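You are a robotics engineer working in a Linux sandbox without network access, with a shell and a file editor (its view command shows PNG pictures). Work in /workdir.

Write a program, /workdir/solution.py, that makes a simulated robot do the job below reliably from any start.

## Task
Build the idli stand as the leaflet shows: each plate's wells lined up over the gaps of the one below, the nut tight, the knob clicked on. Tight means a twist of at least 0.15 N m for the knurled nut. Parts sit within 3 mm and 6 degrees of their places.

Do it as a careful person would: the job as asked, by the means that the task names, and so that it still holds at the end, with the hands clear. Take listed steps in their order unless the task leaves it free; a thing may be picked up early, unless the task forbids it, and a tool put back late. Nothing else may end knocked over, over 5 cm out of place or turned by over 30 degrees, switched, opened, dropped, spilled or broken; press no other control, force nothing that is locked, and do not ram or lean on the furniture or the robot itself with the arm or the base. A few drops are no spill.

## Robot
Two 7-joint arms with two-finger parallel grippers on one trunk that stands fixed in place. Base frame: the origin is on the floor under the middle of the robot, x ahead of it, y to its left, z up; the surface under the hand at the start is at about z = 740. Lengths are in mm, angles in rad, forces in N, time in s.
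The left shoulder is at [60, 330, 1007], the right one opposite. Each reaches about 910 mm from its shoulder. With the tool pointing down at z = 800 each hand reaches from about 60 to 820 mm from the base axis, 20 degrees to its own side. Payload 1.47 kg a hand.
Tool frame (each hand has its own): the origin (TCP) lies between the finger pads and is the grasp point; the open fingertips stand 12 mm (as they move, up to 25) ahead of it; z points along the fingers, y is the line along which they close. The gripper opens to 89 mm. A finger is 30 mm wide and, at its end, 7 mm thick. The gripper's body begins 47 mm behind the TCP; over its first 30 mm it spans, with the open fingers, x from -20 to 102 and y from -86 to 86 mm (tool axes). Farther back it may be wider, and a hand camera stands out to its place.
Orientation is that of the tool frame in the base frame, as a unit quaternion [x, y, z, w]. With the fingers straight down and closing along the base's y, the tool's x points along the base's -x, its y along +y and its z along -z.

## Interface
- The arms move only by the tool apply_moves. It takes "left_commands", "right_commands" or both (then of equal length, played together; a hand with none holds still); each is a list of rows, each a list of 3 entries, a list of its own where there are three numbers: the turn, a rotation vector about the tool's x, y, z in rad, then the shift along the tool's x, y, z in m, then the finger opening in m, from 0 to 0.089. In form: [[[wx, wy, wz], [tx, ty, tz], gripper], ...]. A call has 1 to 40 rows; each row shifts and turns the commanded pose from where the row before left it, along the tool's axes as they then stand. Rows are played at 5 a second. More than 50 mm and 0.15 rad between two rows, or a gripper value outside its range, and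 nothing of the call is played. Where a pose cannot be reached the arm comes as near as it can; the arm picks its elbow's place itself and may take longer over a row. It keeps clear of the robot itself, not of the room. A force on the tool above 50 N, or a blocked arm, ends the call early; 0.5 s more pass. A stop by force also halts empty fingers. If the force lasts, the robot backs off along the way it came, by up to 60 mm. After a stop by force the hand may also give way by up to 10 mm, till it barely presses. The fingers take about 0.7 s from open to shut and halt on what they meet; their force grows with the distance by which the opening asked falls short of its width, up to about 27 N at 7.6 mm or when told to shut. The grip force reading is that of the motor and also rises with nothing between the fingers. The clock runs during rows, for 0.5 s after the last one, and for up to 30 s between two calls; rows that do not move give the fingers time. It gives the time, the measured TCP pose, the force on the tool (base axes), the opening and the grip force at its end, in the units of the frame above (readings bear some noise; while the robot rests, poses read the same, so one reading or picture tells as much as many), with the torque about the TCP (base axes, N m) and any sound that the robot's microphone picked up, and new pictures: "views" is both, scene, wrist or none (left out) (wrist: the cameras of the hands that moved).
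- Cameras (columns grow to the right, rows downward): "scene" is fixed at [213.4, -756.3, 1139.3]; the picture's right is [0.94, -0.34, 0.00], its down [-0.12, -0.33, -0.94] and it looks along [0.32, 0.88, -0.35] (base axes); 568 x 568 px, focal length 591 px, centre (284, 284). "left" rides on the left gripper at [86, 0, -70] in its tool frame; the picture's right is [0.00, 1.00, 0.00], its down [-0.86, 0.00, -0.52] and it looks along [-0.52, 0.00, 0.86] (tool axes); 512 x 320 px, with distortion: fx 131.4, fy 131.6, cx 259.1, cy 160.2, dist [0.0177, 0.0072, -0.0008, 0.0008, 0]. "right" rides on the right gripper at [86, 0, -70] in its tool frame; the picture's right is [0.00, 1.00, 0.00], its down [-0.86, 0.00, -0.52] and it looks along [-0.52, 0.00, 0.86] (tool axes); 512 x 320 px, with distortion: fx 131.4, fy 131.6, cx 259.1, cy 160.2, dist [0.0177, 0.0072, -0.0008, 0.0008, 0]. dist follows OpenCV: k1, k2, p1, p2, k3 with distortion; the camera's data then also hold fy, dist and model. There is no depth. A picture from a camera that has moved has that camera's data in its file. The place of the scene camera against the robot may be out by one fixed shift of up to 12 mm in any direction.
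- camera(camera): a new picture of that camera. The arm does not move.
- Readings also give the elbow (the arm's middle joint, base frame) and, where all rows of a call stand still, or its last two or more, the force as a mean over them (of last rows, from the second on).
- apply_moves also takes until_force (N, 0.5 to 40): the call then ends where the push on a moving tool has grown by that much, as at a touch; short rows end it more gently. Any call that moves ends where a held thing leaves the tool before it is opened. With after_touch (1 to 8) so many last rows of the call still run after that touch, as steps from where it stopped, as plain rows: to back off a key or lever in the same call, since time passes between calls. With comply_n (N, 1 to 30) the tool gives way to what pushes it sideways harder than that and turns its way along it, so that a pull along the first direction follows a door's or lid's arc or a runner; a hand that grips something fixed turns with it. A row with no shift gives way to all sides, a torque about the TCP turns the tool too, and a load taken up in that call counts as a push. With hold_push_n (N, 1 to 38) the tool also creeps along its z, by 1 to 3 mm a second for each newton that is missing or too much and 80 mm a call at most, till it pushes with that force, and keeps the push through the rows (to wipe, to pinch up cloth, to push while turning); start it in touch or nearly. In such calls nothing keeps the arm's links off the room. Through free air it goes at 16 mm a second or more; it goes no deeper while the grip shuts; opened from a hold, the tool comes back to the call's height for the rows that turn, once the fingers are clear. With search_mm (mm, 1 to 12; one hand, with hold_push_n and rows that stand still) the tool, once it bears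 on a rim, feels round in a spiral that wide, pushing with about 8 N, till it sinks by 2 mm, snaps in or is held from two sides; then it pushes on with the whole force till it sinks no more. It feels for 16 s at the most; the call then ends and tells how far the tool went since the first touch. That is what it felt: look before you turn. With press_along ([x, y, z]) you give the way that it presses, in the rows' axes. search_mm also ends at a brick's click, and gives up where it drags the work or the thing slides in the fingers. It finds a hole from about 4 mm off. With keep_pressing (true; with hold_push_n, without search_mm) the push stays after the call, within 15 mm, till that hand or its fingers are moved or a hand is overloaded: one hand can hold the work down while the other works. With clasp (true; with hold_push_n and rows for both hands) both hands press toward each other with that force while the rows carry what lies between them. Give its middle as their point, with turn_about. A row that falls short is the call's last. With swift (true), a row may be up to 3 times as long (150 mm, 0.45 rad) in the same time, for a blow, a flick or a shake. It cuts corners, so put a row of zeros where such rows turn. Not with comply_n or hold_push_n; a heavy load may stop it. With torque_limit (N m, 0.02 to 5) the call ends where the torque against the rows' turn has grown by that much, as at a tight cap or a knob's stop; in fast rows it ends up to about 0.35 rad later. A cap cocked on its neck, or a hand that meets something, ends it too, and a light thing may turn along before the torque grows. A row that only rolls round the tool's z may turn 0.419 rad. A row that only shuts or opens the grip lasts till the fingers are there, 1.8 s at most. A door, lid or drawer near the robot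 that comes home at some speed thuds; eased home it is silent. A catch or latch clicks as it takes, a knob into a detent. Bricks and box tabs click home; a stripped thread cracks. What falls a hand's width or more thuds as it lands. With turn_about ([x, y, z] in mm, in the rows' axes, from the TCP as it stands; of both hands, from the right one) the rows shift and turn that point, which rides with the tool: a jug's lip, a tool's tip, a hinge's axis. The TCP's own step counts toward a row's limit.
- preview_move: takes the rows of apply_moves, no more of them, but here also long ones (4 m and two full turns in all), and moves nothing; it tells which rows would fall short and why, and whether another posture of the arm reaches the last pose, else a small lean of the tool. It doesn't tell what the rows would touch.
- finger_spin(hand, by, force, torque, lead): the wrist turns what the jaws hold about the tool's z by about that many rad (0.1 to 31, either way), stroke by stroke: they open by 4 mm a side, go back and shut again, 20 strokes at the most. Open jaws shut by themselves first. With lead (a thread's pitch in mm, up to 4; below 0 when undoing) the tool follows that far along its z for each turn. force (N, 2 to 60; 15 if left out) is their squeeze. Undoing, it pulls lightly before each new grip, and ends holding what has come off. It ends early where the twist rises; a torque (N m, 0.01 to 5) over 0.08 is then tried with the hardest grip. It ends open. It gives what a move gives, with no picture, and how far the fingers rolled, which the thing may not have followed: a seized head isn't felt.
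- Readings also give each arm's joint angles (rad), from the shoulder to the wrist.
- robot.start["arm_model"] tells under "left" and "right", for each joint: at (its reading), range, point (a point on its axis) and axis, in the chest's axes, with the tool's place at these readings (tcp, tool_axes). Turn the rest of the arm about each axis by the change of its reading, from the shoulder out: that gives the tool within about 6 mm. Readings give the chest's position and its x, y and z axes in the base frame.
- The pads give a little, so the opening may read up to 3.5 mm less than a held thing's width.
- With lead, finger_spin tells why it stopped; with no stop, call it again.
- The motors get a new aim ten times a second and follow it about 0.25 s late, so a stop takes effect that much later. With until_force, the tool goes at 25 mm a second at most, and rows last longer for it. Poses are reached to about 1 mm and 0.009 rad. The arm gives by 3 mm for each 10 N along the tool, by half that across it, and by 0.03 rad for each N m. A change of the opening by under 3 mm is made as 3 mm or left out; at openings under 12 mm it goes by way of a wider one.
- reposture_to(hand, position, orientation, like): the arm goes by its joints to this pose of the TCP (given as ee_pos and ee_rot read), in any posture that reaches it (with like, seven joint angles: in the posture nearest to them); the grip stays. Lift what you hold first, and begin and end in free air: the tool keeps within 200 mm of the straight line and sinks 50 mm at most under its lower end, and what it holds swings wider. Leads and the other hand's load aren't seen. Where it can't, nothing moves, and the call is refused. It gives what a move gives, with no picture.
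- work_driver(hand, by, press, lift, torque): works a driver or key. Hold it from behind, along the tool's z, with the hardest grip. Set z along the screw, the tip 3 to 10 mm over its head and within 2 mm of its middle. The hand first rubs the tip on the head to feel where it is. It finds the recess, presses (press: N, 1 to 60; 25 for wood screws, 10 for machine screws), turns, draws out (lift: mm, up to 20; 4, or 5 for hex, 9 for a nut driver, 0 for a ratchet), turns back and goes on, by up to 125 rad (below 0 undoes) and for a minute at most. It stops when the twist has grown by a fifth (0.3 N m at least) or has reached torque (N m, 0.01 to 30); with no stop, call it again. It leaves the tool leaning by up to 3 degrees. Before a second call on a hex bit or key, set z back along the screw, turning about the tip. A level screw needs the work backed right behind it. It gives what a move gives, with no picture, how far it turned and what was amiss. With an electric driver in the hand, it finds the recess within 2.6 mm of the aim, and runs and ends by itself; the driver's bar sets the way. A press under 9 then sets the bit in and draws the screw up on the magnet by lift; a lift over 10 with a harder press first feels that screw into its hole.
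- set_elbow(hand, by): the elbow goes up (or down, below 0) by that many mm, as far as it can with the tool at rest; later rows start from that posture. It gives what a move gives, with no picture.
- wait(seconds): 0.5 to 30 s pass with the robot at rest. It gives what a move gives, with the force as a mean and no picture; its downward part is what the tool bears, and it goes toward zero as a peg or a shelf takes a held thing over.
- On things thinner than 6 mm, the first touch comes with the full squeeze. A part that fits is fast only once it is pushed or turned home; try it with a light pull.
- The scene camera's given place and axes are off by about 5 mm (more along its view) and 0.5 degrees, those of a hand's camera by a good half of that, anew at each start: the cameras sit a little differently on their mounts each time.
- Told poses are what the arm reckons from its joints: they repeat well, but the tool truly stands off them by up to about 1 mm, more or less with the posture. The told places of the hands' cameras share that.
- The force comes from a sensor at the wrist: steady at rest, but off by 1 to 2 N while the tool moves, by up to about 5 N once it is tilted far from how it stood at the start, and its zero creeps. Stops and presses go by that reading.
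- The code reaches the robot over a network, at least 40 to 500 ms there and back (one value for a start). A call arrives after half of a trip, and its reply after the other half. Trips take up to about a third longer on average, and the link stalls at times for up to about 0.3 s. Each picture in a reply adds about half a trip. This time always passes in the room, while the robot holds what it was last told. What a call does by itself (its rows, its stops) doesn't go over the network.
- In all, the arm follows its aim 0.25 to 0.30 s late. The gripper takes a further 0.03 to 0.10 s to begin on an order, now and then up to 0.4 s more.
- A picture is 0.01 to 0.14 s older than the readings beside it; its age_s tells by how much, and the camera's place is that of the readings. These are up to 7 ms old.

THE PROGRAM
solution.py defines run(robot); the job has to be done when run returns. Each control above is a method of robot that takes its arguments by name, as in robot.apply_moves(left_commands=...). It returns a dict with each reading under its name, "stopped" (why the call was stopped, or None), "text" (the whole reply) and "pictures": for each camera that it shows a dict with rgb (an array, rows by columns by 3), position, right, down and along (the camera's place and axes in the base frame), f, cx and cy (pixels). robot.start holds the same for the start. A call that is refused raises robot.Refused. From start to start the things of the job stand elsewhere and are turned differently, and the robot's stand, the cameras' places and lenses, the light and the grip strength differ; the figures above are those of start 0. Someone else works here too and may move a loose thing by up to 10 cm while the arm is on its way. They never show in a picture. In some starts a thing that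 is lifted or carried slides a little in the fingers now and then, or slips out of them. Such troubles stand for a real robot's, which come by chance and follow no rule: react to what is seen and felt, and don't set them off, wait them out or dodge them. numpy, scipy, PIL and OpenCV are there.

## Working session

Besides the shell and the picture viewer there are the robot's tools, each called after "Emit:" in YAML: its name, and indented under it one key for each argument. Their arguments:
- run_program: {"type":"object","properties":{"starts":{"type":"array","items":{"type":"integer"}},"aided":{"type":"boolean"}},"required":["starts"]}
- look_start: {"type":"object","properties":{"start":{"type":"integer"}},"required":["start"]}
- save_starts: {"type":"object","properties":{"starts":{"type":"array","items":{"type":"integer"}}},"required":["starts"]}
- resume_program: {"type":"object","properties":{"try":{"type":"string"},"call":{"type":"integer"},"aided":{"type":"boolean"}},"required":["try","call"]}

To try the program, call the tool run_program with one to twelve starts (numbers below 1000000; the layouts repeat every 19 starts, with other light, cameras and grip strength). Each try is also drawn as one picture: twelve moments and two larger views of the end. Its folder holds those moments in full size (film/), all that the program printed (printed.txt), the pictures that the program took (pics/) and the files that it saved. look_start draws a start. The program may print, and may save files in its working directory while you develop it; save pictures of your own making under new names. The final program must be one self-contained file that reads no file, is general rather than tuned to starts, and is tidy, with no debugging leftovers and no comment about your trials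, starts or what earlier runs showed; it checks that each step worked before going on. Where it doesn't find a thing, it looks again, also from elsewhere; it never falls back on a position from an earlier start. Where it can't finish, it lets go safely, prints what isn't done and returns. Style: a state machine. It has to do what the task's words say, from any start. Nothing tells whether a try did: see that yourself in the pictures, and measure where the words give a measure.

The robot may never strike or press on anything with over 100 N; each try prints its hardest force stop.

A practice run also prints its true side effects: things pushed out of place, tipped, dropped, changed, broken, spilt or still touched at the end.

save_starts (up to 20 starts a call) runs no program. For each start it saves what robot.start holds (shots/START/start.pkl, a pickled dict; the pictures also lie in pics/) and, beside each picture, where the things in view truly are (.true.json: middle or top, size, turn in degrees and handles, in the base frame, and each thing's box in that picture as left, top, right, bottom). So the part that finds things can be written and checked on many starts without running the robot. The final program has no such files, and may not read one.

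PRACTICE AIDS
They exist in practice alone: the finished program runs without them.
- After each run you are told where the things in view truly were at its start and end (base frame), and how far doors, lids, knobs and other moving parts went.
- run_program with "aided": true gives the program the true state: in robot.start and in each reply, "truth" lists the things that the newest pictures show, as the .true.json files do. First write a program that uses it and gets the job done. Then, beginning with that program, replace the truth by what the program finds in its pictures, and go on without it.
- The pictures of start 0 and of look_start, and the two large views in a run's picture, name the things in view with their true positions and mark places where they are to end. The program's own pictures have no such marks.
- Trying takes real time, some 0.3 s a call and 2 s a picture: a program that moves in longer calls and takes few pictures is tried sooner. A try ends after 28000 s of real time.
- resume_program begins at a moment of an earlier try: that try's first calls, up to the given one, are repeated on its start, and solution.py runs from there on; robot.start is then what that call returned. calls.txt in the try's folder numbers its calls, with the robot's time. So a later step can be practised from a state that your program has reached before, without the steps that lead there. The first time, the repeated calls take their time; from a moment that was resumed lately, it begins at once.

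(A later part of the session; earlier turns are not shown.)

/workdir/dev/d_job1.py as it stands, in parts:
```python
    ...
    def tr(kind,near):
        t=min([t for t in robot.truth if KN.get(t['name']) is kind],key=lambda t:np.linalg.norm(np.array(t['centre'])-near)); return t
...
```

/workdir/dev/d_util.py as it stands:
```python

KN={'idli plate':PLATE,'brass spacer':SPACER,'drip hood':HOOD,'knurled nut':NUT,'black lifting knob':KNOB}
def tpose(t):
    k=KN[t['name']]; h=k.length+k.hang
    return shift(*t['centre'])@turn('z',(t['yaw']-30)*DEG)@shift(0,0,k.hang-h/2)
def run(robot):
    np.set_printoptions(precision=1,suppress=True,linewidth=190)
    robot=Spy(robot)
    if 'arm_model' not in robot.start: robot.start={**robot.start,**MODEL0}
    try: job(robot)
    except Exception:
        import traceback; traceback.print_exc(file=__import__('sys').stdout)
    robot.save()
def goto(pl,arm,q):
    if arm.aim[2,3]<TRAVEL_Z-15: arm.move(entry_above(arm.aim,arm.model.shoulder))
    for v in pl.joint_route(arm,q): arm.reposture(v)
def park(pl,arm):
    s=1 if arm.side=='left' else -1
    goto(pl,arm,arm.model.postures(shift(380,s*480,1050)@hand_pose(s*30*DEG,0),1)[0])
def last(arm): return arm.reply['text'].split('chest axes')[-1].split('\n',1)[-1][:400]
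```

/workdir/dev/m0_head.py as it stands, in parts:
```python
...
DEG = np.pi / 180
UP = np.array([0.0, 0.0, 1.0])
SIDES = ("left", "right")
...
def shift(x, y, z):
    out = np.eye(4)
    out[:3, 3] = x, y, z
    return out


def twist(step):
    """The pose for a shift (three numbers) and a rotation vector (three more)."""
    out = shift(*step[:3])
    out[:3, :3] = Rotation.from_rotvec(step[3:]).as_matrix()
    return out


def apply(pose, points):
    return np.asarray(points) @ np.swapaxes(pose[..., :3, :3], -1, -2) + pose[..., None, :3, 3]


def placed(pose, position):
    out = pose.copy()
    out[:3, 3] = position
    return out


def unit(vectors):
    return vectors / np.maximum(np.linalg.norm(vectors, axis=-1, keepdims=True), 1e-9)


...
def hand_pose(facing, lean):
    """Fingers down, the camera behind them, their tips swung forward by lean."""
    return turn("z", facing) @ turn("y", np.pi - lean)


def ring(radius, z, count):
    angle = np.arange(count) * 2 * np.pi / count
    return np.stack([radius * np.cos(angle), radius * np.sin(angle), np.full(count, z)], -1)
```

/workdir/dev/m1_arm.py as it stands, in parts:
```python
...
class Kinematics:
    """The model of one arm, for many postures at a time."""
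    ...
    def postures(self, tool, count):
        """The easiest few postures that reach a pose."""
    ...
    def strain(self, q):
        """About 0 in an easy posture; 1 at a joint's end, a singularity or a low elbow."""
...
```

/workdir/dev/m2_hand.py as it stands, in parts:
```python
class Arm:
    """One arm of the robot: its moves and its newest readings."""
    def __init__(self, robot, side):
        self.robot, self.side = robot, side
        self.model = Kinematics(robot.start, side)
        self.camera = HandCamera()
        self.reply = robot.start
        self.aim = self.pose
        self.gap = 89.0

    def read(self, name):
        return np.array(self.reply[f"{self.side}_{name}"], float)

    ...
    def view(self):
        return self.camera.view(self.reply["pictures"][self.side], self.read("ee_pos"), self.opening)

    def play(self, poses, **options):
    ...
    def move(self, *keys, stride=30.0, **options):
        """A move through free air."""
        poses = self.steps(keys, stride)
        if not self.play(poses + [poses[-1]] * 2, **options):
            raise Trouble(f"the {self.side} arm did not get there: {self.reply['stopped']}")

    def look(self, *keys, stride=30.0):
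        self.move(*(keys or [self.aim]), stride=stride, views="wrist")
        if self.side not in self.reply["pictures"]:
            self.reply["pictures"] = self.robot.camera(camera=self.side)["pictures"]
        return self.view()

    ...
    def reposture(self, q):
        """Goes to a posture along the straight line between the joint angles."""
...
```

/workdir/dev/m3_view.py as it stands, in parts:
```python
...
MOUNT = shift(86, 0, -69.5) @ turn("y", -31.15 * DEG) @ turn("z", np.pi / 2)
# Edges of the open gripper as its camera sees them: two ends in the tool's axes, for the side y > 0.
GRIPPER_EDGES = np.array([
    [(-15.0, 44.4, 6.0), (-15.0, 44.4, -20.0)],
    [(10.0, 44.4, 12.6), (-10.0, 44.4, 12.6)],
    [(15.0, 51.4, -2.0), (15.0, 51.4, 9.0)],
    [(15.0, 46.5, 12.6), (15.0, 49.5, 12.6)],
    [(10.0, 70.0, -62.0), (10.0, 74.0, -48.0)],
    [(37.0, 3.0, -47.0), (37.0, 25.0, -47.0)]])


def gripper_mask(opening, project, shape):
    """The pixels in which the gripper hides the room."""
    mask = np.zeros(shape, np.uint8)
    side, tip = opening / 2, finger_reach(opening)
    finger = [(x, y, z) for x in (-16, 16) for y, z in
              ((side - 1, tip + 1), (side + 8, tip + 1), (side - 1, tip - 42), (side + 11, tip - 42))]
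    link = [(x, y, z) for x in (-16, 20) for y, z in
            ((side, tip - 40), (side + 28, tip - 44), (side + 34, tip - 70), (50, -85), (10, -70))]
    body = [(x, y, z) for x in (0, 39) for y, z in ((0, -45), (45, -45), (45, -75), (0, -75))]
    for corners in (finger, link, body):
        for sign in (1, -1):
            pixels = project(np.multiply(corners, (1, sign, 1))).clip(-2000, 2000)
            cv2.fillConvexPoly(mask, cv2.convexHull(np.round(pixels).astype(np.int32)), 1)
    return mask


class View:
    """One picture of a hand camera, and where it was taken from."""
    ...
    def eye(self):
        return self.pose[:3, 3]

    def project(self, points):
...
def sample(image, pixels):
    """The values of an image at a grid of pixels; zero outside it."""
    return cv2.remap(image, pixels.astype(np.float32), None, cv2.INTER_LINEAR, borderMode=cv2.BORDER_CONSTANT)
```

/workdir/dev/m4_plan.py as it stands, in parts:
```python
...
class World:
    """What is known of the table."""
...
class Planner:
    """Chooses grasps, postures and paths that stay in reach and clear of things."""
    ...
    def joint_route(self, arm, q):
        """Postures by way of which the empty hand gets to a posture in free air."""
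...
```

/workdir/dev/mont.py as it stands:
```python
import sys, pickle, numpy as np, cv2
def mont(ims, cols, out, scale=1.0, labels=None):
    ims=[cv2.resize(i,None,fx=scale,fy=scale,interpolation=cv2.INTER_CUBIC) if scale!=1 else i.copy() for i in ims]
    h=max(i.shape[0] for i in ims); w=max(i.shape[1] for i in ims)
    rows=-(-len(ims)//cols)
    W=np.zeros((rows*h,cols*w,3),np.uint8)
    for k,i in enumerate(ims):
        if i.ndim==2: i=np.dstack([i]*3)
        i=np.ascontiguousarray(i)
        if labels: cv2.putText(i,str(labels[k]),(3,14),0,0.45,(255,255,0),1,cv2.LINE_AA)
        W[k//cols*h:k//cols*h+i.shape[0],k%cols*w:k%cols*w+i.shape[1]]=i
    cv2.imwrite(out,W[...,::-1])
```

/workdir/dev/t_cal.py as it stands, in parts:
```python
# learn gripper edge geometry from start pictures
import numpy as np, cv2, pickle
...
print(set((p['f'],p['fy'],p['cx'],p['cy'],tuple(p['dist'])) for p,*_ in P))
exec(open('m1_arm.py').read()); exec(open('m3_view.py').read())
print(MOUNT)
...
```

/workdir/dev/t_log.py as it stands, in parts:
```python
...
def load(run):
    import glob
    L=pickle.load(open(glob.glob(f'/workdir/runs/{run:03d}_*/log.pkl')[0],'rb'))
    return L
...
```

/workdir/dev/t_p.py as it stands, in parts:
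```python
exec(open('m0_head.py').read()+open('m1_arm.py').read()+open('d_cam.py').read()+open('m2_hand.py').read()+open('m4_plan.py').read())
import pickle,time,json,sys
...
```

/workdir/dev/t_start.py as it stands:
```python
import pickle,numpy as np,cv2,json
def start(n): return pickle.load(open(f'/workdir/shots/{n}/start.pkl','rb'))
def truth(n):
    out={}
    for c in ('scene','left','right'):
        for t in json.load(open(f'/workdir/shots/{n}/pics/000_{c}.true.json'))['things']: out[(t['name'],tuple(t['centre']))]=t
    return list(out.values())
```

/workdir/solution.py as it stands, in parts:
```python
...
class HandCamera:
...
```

View /tmp/a.png

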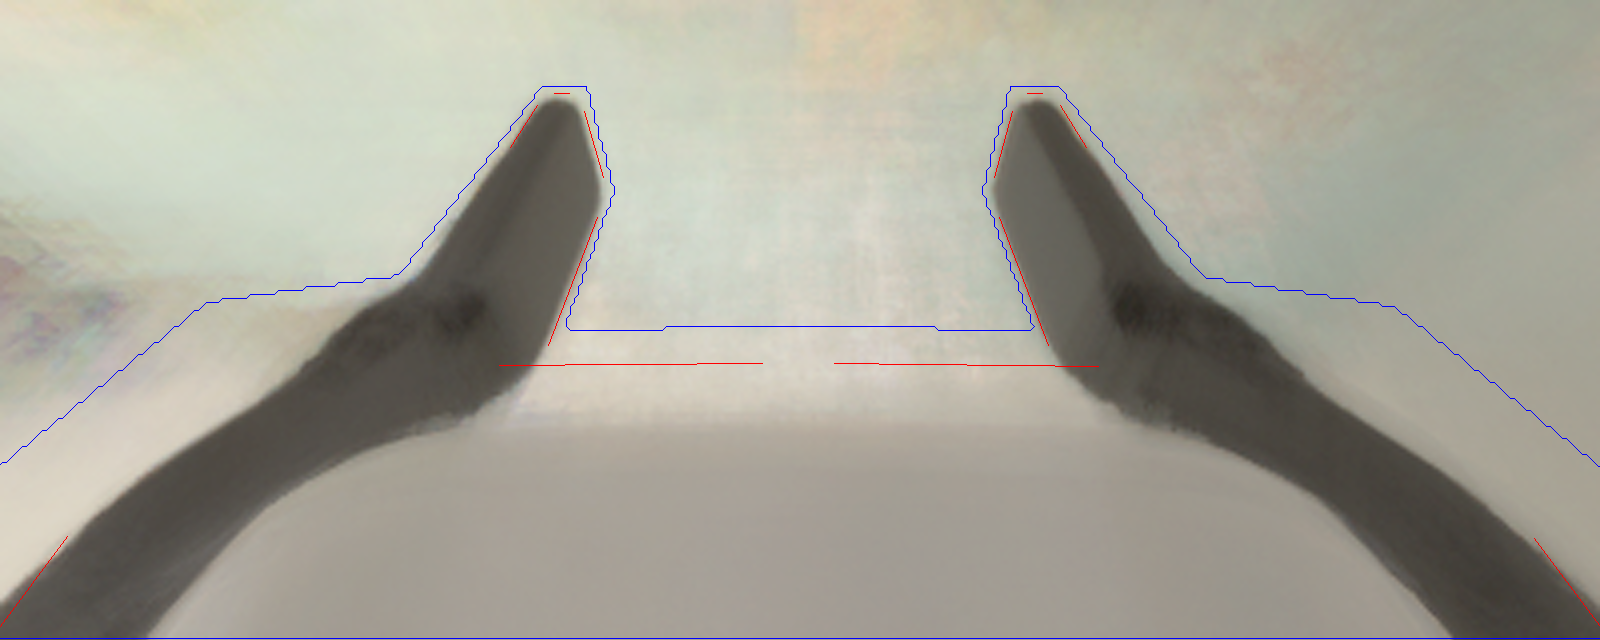

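```bash
cd /workdir/dev; cat > m3_fit.py <<'E'


# ------------------------------------------------------------------------- fitting outlines

OPPONENT = np.array([[0.33, 0.33, 0.33], [0.9, -0.9, 0.0], [0.0, -0.7, 0.7]], np.float32).T
PIXEL_STEP = 0.5


class Edges:
    """The edges that a picture shows across an outline, within some pixels of it."""

    def __init__(self, view, pose, outline, reach):
        points, tangents = outline(apply(np.linalg.inv(pose), [view.eye])[0])
        pixels = view.project(apply(pose, points))
        along = unit(view.project(apply(pose, points + 0.1 * tangents)) - pixels)
        normal = along[:, ::-1] * [1, -1]
        self.offsets = np.arange(-reach, reach + 0.01, PIXEL_STEP)
        line = pixels[:, None] + np.arange(-reach - 1, reach + 1.01, PIXEL_STEP)[:, None] * normal[:, None]
        colour = sum(sample(view.rgb, line + step * along[:, None]) for step in (-0.8, 0, 0.8)) / 3
        slope = np.linalg.norm((colour[:, 2:] - colour[:, :-2]) @ OPPONENT, axis=2)
        slope /= colour.mean((1, 2))[:, None] + 25
        before, here, after = slope[:, :-2], slope[:, 1:-1], slope[:, 2:]
        in_sight = ndimage.minimum_filter1d(sample(view.open, line), 5)[:, 2:-2] > 0.99
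        peaks = in_sight & (here > before) & (here >= after)
        seen = in_sight[:, len(self.offsets) // 2]
        moves = np.array([view.project(apply(pose @ twist(step), points)) - pixels for step in 1e-3 * np.eye(6)])
        self.strength = (peaks * here ** 2 / (here ** 2 + 0.05 ** 2))[seen]
        self.weight = (peaks * np.sqrt(here))[seen]
        self.places = (self.offsets + PIXEL_STEP * (after - before) / np.maximum(4 * here - 2 * before - 2 * after, 1e-6))[seen]
        self.jacobian = 1e3 * (moves * normal).sum(2).T[seen]
        self.pixels, self.normal = pixels[seen], normal[seen]

    def nearest(self, tolerance):
        """For each point of the outline, the offset of its edge and how far that can be trusted."""
        closeness = np.exp(-0.5 * np.clip(self.places / tolerance, -9, 9) ** 2)
        best = np.arange(len(closeness)), (closeness * self.strength * self.weight).argmax(1)
        trust = (closeness * self.strength)[best]
        return self.places[best] * (trust > 0), trust


def likeliest_step(edges, spread):
    """The change of pose that puts an outline on the most edges, by narrowing random draws."""
    table = ndimage.gaussian_filter1d(np.vstack([e.strength for e in edges]), 0.9 / PIXEL_STEP, mode="constant")
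    table = np.pad(table, ((0, 0), (1, 1)))
    jacobian = np.vstack([e.jacobian for e in edges]) / PIXEL_STEP
    dice, rows = np.random.default_rng(0), np.arange(len(table))
    best = np.zeros((1, 6))
    for scale in (1, 0.4, 0.2, 0.1):
        steps = np.vstack([best, best[dice.integers(len(best), size=1500)] + scale * spread * dice.normal(size=(1500, 6))])
        columns = np.clip(np.rint(steps @ jacobian.T).astype(int) + table.shape[1] // 2, 0, table.shape[1] - 1)
        score = table[rows, columns].mean(1) - 0.0008 * ((steps / np.maximum(spread, 1e-9)) ** 2).sum(1)
        best = steps[np.argsort(-score)[:40]]
    return best[0]


def fit(outline, pose, views, spread):
    """The pose near a guess at which an outline lies on edges, and for each view the share that does.

    spread tells how far the guess may be out along and about its own axes."""
    spread, moved = np.asarray(spread, float), np.zeros(6)
    for scale, reach in ((1, 14), (0.35, 6)):
        edges = [Edges(view, pose, outline, reach) for view in views]
        if sum(len(e.jacobian) for e in edges) < 10:
            return pose, np.zeros(len(views))
        step = likeliest_step(edges, scale * spread)
        pose, moved = pose @ twist(step), moved + step
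    for tolerance in (1.2, 1.0, 0.8, 0.8):
        edges = [Edges(view, pose, outline, 3) for view in views]
        offset, trust = map(np.concatenate, zip(*[e.nearest(tolerance) for e in edges]))
        jacobian = np.vstack([e.jacobian for e in edges]) * spread
        weighted = jacobian.T * trust / 0.7 ** 2
        step = spread * np.linalg.solve(weighted @ jacobian + np.eye(6), weighted @ offset - moved / np.maximum(spread, 1e-9))
        pose, moved = pose @ twist(step), moved + step
    return pose, np.array([e.nearest(1.0)[1].sum() / (len(e.jacobian) + 3) for e in edges])


def segments(ends, spacing):
    """Points along straight edges, and their directions."""
    pieces = [np.linspace(a, b, int(np.linalg.norm(b - a) / spacing) + 2) for a, b in ends]
    return np.vstack(pieces), np.vstack([np.tile(unit(p[-1] - p[0]), (len(p), 1)) for p in pieces])
E
cat > t_cal2.py <<'E'
import numpy as np, cv2, pickle
from t_start import *
from mont import mont
for f in ('m0_head','m1_arm','m3_view','m3_fit'): exec(open(f+'.py').read())
np.set_printoptions(precision=2,suppress=True,linewidth=170)
S=[start(n) for n in range(39)]
V=[View(s['pictures'][c],np.eye(4),MOUNT,88.8) for s in S for c in ('left','right')]
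for v in V: v.open[2:-2,2:-2]=1
G=np.array([
    [(-14.4, 44.9, 6.0), (-14.4, 44.9, -20.0)],
    [(10.0, 44.9, 11.9), (-10.0, 44.9, 11.9)],
    [(14.4, 50.9, -2.0), (14.4, 50.9, 9.0)],
    [(14.4, 46.8, 11.9), (14.4, 49.0, 11.9)],
    [(10.0, 68.7, -56.0), (10.0, 71.0, -42.0)],
    [(37.0, 1.0, -52.0), (37.0, 14.0, -52.0)]])
Mi=np.linalg.inv(MOUNT)
def model(G): return segments(apply(Mi,np.vstack([G,G*[1,-1,1]])),1.0)
D=[MOUNT]*len(V); sp=[1.8,1.8,1.8,.004,.004,.004]
for it in range(7):
    o=model(G); R=[fit(lambda e:o,MOUNT,[v],sp) for v in V]; D=[r[0] for r in R]
    # linear bundle: shared endpoint moves (image-normal offset and depth) + per-view pose
    n=len(G); cnt=[int(np.linalg.norm(b-a))+2 for a,b in G]
    rows=[];A=np.zeros((4*n,4*n)); b=np.zeros(4*n); stat=[]
    C=apply(Mi,G); ray=unit(C); nn=unit(np.cross(C[:,0],C[:,1]))
    dirs=np.stack([nn,nn,ray[:,0],ray[:,1]],1)@MOUNT[:3,:3].T
    for v,d in zip(V,D):
        e=Edges(v,d,lambda e:o,3); off,tr=e.nearest(0.8)
        if len(off)!=len(o[0]): 
            px=v.project(apply(d,o[0])); keep=np.array([(np.abs(e.pixels-p).sum(1)<1e-6).any() for p in px])
        else: keep=np.ones(len(off),bool)
        Jg=np.zeros((len(off),4*n)); base=v.project(apply(d,o[0]))[keep]
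        sh=np.concatenate([np.linspace(0,1,c) for c in cnt]*2); sid=np.concatenate([np.full(c,i) for i,c in enumerate(cnt)]*2); sg=np.repeat([1,-1],sum(cnt))
        for k in range(4):
            mv=dirs[sid,k]*np.stack([np.ones_like(sg),sg,np.ones_like(sg)],1)*(sh if k%2 else 1-sh)[:,None]
            col=((v.project(apply(d,o[0]+1e-3*mv@MOUNT[:3,:3]))[keep]-base)*e.normal).sum(1)*1e3
            Jg[np.arange(len(off)),sid[keep]*4+k]=col
        W=tr/0.5**2; Jp=e.jacobian; x=Mi@d; cur=np.r_[x[:3,3],Rotation.from_matrix(x[:3,:3]).as_rotvec()]; Pr=np.diag(1/np.square(sp))
        H=Jp.T*W@Jp+Pr; g=Jp.T*W@off-Pr@cur; B=Jg.T*W@Jp; Hi=np.linalg.inv(H)
        A+=Jg.T*W@Jg-B@Hi@B.T; b+=Jg.T*W@off-B@Hi@g
        stat.append([np.r_[np.sqrt((tr*off**2)[sid[keep]==i].sum()/max(tr[sid[keep]==i].sum(),1e-6)),tr[sid[keep]==i].mean() if (sid[keep]==i).any() else 0] for i in range(n)])
    pr=np.array([[1,1,1e4,1e4]]*4+[[.1,.1,.1,.1]]*(n-4)).ravel()
    x=np.linalg.solve(A+np.diag(pr),b).reshape(n,4)
    G=G+np.stack([x[:,0,None]*dirs[:,0]+x[:,2,None]*dirs[:,2],x[:,1,None]*dirs[:,1]+x[:,3,None]*dirs[:,3]],1)
    X=np.array([np.r_[(Mi@d)[:3,3],Rotation.from_matrix((Mi@d)[:3,:3]).as_rotvec()/DEG] for d in D])
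    print(it,'support',np.percentile([r[1][0] for r in R],[0,10,50]),'mean',X.mean(0),'std',X.std(0),'rms',np.median(stat,0).T)
print(repr(np.round(G,2))); pickle.dump(G,open('/tmp/G.pkl','wb'))
ims=[]
for i in np.argsort([r[1][0] for r in R])[[0,1,2,40]]:
    g=(255*(V[i].rgb/255.)**0.6).astype(np.uint8); im=cv2.resize(g[170:,50:470],None,fx=3,fy=3,interpolation=cv2.INTER_CUBIC)
    for p in V[i].project(apply(D[i],o[0])): cv2.circle(im,tuple(np.round((p-[50,170]+0.5)*3-0.5).astype(int)),0,(255,0,0))
    ims.append(im)
mont(ims,1,'/tmp/a.png')
E
time python3 t_cal2.py
```

```text
0 support [0.5  0.69 0.73] mean [-0.25 -0.64  1.47 -0.41 -0.01 -0.  ] std [1.55 1.63 3.16 0.43 0.08 0.12] rms [[0.27 0.24 1.34 0.34 0.69 0.2 ]
 [0.92 0.93 0.09 0.89 0.35 0.82]]
1 support [0.72 0.8  0.83] mean [-0.24 -0.28 -0.23 -0.08 -0.02  0.  ] std [1.56 1.59 3.32 0.36 0.08 0.13] rms [[0.27 0.17 0.39 0.32 0.71 0.19]
 [0.92 0.96 0.87 0.91 0.34 0.84]]
2 support [0.77 0.8  0.86] mean [-0.23 -0.05 -0.12 -0.03 -0.02  0.  ] std [1.58 1.65 3.46 0.23 0.08 0.13] rms [[0.16 0.13 0.16 0.18 0.69 0.19]
 [0.96 0.97 0.97 0.96 0.34 0.84]]
3 support [0.76 0.8  0.86] mean [-0.23 -0.04 -0.11 -0.01 -0.02  0.  ] std [1.58 1.73 3.59 0.19 0.08 0.13] rms [[0.15 0.11 0.16 0.17 0.67 0.19]
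 [0.96 0.97 0.97 0.97 0.37 0.84]]
4 support [0.75 0.8  0.85] mean [-0.23 -0.05 -0.12 -0.   -0.02  0.01] std [1.58 1.72 3.59 0.18 0.08 0.13] rms [[0.16 0.11 0.15 0.16 0.71 0.2 ]
 [0.96 0.97 0.97 0.96 0.34 0.84]]
5 support [0.75 0.8  0.85] mean [-0.23 -0.05 -0.14 -0.01 -0.02  0.01] std [1.58 1.72 3.59 0.18 0.08 0.13] rms [[0.15 0.11 0.16 0.16 0.7  0.19]
 [0.96 0.97 0.97 0.97 0.34 0.84]]
6 support [0.76 0.8  0.85] mean [-0.23 -0.03 -0.13  0.   -0.02  0.  ] std [1.58 1.72 3.6  0.19 0.08 0.13] rms [[0.15 0.11 0.15 0.17 0.71 0.18]
 [0.96 0.97 0.97 0.97 0.34 0.84]]
array([[[-14.6 ,  44.45,   6.  ],
        [-14.63,  44.39, -20.  ]],

       [[ 10.  ,  44.56,  12.09],
        [-10.  ,  44.58,  12.07]],

       [[ 14.88,  51.58,  -2.01],
        [ 14.87,  51.57,   9.  ]],

       [[ 14.36,  46.81,  11.86],
        [ 14.45,  49.03,  11.93]],

       [[ 12.05,  67.12, -56.36],
        [  7.02,  73.34, -40.96]],

       [[ 24.24,   1.27, -45.68],
        [ 23.84,  17.92, -45.58]]])
real	0m21.999s
user	0m36.686s
sys	0m3.690s
```

View /tmp/a.png

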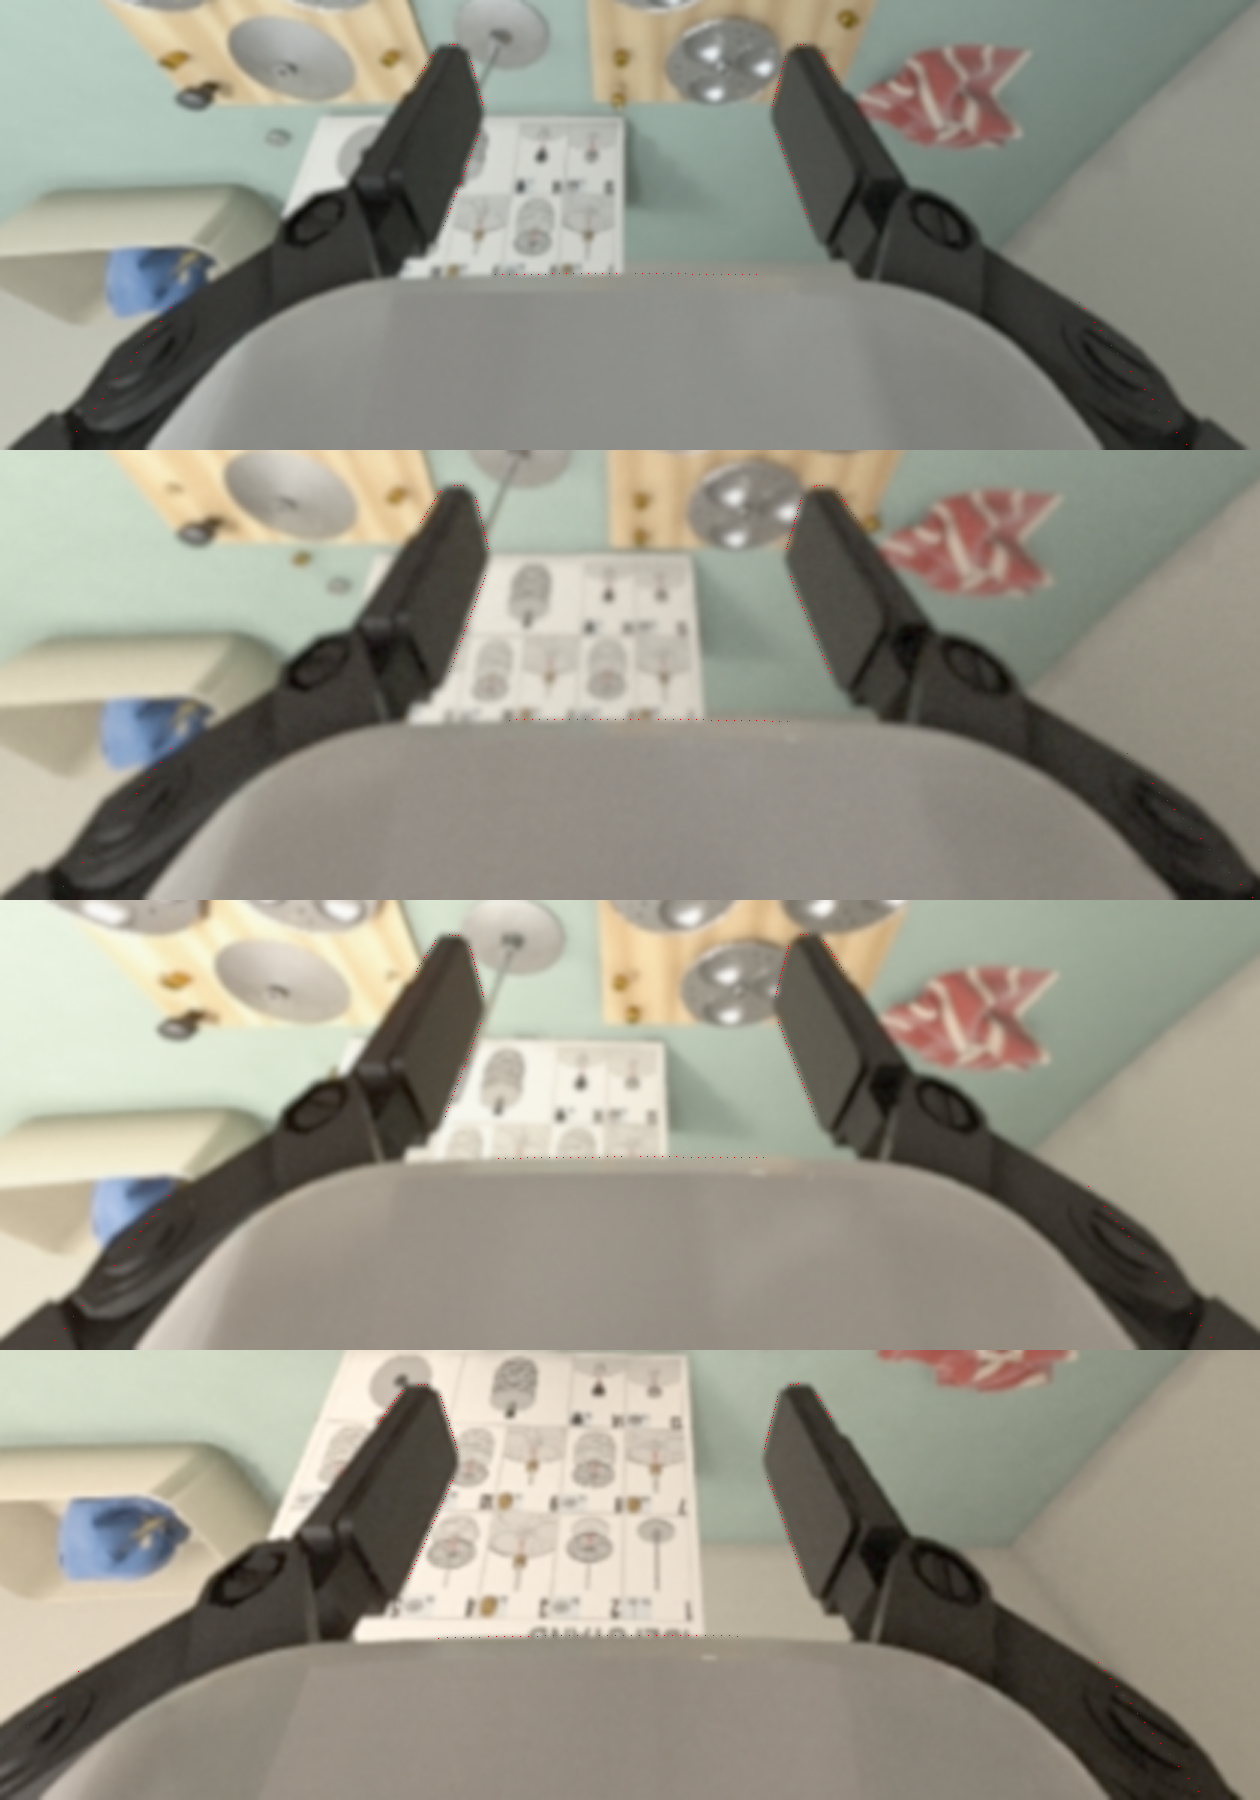

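```bash
cd /workdir/dev; python3 - <<'E'
s=open('t_cal2.py').read()
a=s.index('G=np.array(['); b=s.index('Mi=np')
s=s[:a]+'''def back(u,v,x):
    p=cv2.undistortPoints(np.array([[[u,v]]],float),np.array([[131.4,0,259.1],[0,131.6,160.2],[0,0,1]]),V[0].distortion)[0,0]
    d=MOUNT[:3,:3]@np.r_[p,1]; return MOUNT[:3,3]+d*(x-86)/d[0]
G=np.array([[(-14.6,44.4,6),(-14.6,44.4,-20)],[(10,44.6,12.1),(-10,44.6,12.1)],[(14.9,51.6,-2),(14.9,51.6,9)],[(14.4,46.8,11.9),(14.4,49,11.9)],
  [back(392,259,12),back(424,280,12)],[(24,1.3,-45.6),(24,18,-45.6)]])
print(G)
'''+s[b:]
s=s.replace('sp=[1.8,1.8,1.8,','sp=[1.8,1.8,3.6,').replace('range(7)','range(6)')
s+='''
pickle.dump([MOUNT@np.linalg.inv(d)@MOUNT for d in D],open('/tmp/mounts.pkl','wb'))
'''
open('t_cal2.py','w').write(s)
E
python3 t_cal2.py | tail -22
cat > t_cal3.py <<'E'
import numpy as np, cv2, pickle
from t_start import *
for f in ('m0_head','m1_arm','m3_view','m3_fit'): exec(open(f+'.py').read())
np.set_printoptions(precision=2,suppress=True,linewidth=170)
Ms=pickle.load(open('/tmp/mounts.pkl','rb')); X=[];k=0;Y=[]
for n in range(39):
    s=start(n); T=truth(n)
    pts=[];tan=[]
    for t in T:
        if t['name'] in('idli plate','drip hood') and t['tilt']==0:
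            r=ring(68,0,60); pts.append(r+t['centre']+(UP*0.5 if t['name']=='idli plate' else -9*UP)); tan.append(unit(np.cross(UP,r)))
    pts=np.vstack(pts);tan=np.vstack(tan)
    for c in ('left','right'):
        p=s['pictures'][c]; C=np.eye(4); U,_,W=np.linalg.svd(np.array([p['right'],p['down'],p['along']]).T); C[:3,:3]=U@W
        tool=placed(C@np.linalg.inv(MOUNT),s[c+'_ee_pos']); m=Ms[k]; k+=1
        v=View(p,tool,m,88.8); Ci=np.linalg.inv(v.pose); o=apply(Ci,pts),tan@Ci[:3,:3].T
        d,sup=fit(lambda e:o,v.pose,[v],[0,0,5,.006,.006,.006]); x=Ci@d; y=np.linalg.inv(MOUNT)@m
        X.append(np.r_[x[:3,3],Rotation.from_matrix(x[:3,:3]).as_rotvec()/DEG,sup]); Y.append(np.r_[y[:3,3],Rotation.from_matrix(y[:3,:3]).as_rotvec()/DEG])
X=np.array(X);Y=np.array(Y); print(X.mean(0),X.std(0),Y.std(0)); print(np.corrcoef(X[:,2:6].T,Y.T)[:4,4:])
E
python3 t_cal3.py
```

```text
[[[-14.6   44.4    6.  ]
  [-14.6   44.4  -20.  ]]

 [[ 10.    44.6   12.1 ]
  [-10.    44.6   12.1 ]]

 [[ 14.9   51.6   -2.  ]
  [ 14.9   51.6    9.  ]]

 [[ 14.4   46.8   11.9 ]
  [ 14.4   49.    11.9 ]]

 [[ 12.    63.23 -38.05]
  [ 12.    69.54 -44.89]]

 [[ 24.     1.3  -45.6 ]
  [ 24.    18.   -45.6 ]]]Traceback (most recent call last):
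  File "/workdir/dev/t_cal2.py", line 34, in <module>
    col=((v.project(apply(d,o[0]+1e-3*mv@MOUNT[:3,:3]))[keep]-base)*e.normal).sum(1)*1e3
                            ~~~~^~~~~~~~~~~~~~~~~~~~~
ValueError: operands could not be broadcast together with shapes (190,3) (192,3) 
Traceback (most recent call last):
  File "/workdir/dev/t_cal3.py", line 5, in <module>
    Ms=pickle.load(open('/tmp/mounts.pkl','rb')); X=[];k=0;Y=[]
                   ~~~~^^^^^^^^^^^^^^^^^^^^^^^^
FileNotFoundError: [Errno 2] No such file or directory: '/tmp/mounts.pkl'
```

```bash
cd /workdir/dev; sed -i 's/cnt=\[int(np.linalg.norm(b-a))+2 for a,b in G\]/cnt=[int(np.linalg.norm(b-a))+2 for a,b in apply(Mi,G)]/; s/^def model(G): return/def model(G): G+=1e-5*np.random.randn(*G.shape); return/' t_cal2.py; python3 t_cal2.py | tail -22; python3 t_cal3.py
```

```text
 [0.96 0.98 0.97 0.97 0.98 0.84]]
4 support [0.83 0.89 0.93] mean [-0.19 -0.03 -0.25  0.   -0.04 -0.01] std [1.59 1.76 3.61 0.16 0.08 0.13] rms [[0.16 0.11 0.14 0.16 0.13 0.2 ]
 [0.96 0.98 0.97 0.97 0.97 0.84]]
5 support [0.83 0.89 0.93] mean [-0.19 -0.03 -0.25 -0.   -0.04 -0.01] std [1.59 1.76 3.61 0.16 0.08 0.13] rms [[0.16 0.1  0.13 0.17 0.13 0.2 ]
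 [0.96 0.98 0.97 0.97 0.97 0.84]]
array([[[-14.59,  44.42,   6.  ],
        [-14.62,  44.36, -20.  ]],

       [[ 10.  ,  44.52,  12.14],
        [-10.  ,  44.55,  12.13]],

       [[ 14.87,  51.55,  -2.  ],
        [ 14.86,  51.54,   9.  ]],

       [[ 14.39,  46.8 ,  11.89],
        [ 14.47,  49.  ,  11.96]],

       [[  7.27,  67.42, -35.94],
        [  7.64,  74.13, -43.13]],

       [[ 24.26,   1.3 , -45.58],
        [ 23.86,  18.05, -45.46]]])
[ 0.    0.   -0.68  0.14 -0.07  0.07  0.66] [0.   0.   1.88 0.23 0.17 0.18 0.05] [1.59 1.76 3.61 0.16 0.08 0.13]
[[ 0.03 -0.06 -0.14 -0.04  0.07 -0.13]
 [-0.1   0.    0.03  0.17 -0.07 -0.06]
 [ 0.07 -0.13 -0.2  -0.11 -0.12 -0.13]
 [ 0.01  0.18  0.18  0.05  0.06 -0.27]]
```

```bash
cd /workdir/dev; python3 - <<'E'
s=open('m3_view.py').read()
a=s.index('GRIPPER_EDGES = '); b=s.index('def gripper_mask')
s=s[:a]+'''GRIPPER_EDGES = np.array([
    [(-14.6, 44.4, 6.0), (-14.6, 44.4, -20.0)],
    [(10.0, 44.5, 12.1), (-10.0, 44.5, 12.1)],
    [(14.9, 51.5, -2.0), (14.9, 51.5, 9.0)],
    [(14.4, 46.8, 11.9), (14.4, 49.0, 11.9)],
    [(7.3, 67.4, -35.9), (7.6, 74.1, -43.1)],
    [(24.2, 1.3, -45.6), (23.9, 18.0, -45.5)]])


'''+s[b:]
s=s.replace("body = [(x, y, z) for x in (0, 39) for","body = [(x, y, z) for x in (0, 26) for")
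open('m3_view.py','w').write(s)
s=open('m2_hand.py').read()
s=s.replace("        self.camera = HandCamera()\n","        self.mount = MOUNT\n")
s=s.replace('''        return self.camera.view(self.reply["pictures"][self.side], self.read("ee_pos"), self.opening)
''','''        picture = self.reply["pictures"][self.side]
        camera = np.eye(4)
        camera[:3, :3] = Rotation.from_matrix(np.transpose([picture[axis] for axis in ("right", "down", "along")])).as_matrix()
        return View(picture, placed(camera @ np.linalg.inv(MOUNT), self.read("ee_pos")), self.mount, self.opening)
''')
open('m2_hand.py','w').write(s)
E
cat > d_job6.py <<'E'

def job(robot):
    arms={h:Arm(robot,h) for h in SIDES}; w=World(); pl=Planner(w); w.rod=np.array([2000.,0])
    robot.tag='survey'
    for side,s in (('left',1),('right',-1)):
        a=arms[side]
        if a.aim[2,3]<1030: a.move(placed(a.aim,a.aim[:3,3]*[1,1,0]+1030*UP))
    for side,s in (('left',1),('right',-1)):
        a=arms[side]
        for x,y,f,lean in ((600,100+s*180,10,-15),(560,100+s*370,20,-20),(400,100+s*330,20,-25)):
            T=shift(x,y,1030)@hand_pose(s*f*DEG+np.arctan2(y-s*330,x-60)+s*15*DEG,lean*DEG)
            qs=a.model.postures(T,4)
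            if not qs: print('none',side,x,y); continue
            q=min(qs,key=lambda q:np.abs(q-a.joints).max())
            for v in pl.joint_route(a,q): a.reposture(v)
            a.look()
        park(pl,a)
E
cat > build.sh <<'E'
#!/bin/bash
cd /workdir/dev; cat m0_head.py m1_arm.py m3_view.py m3_fit.py m2_hand.py m4_plan.py d_log.py d_model.py d_util.py $1 > ../solution.py; python3 -m py_compile ../solution.py
E
chmod +x build.sh; ./build.sh d_job6.py
python3 - <<'E'
exec(open('/workdir/solution.py').read())
import sys; sys.path.insert(0,'/workdir/dev')
from t_start import *
st=start(0); np.set_printoptions(precision=2,suppress=True)
for side,s in (('left',1),('right',-1)):
    m=Kinematics(st,side); print(st[side+'_joint angles'],m.limits[6])
    for x,y,f,lean in ((600,100+s*180,10,-15),(560,100+s*370,20,-20),(400,100+s*330,20,-25)):
        T=shift(x,y,1030)@hand_pose(s*f*DEG+np.arctan2(y-s*330,x-60)+s*15*DEG,lean*DEG)
        qs=m.postures(T,3); print(side,x,y,[(q,round(float(m.strain(q)),2)) for q in qs][:2])
E
```

```text
[1.461, -0.609, -0.876, 2.176, -0.463, 1.405, -2.375] [-3.05  3.05]
left 600 280 [(array([-0.33,  0.52,  0.57,  1.21, -0.14,  1.71, -2.6 ]), 0.08), (array([-0.62,  0.72,  1.14,  1.19, -0.46,  1.79, -2.4 ]), 0.27)]
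left 560 470 [(array([-0.4 ,  0.42,  0.06,  1.28,  0.16,  1.74, -2.6 ]), 0.01), (array([-0.9 ,  0.53,  0.79,  1.28, -0.13,  1.74, -2.4 ]), 0.09)]
left 400 430 [(array([ 0.43, -0.15, -0.8 ,  1.96,  0.12,  1.66, -2.6 ]), 0.02), (array([-0.6 , -0.1 ,  0.16,  1.95,  0.21,  1.68, -2.7 ]), 0.1)]
[0.471, -0.031, 0.093, 1.908, 0.003, 1.265, -2.58] [-3.05  3.05]
right 600 -80 []
right 560 -270 [(array([-0.04,  0.36,  0.09,  1.38,  0.15,  1.71, -2.6 ]), 0.01), (array([-0.37,  0.4 ,  0.52,  1.38,  0.01,  1.7 , -2.5 ]), 0.02)]
right 400 -230 [(array([ 1.  , -0.15, -0.8 ,  1.96,  0.12,  1.66, -2.6 ]), 0.02), (array([-0.02, -0.1 ,  0.16,  1.95,  0.21,  1.68, -2.7 ]), 0.1)]
```

```bash
cd /workdir/dev; sed -i 's/((600,100+s\*180,10,-15),(560,100+s\*370,20,-20),(400,100+s\*330,20,-25))/((550,70+s*190,10,-15),(550,100+s*390,20,-20),(400,100+s*300,20,-25))/' d_job6.py; ./build.sh d_job6.py
```

```text
(no output)
```

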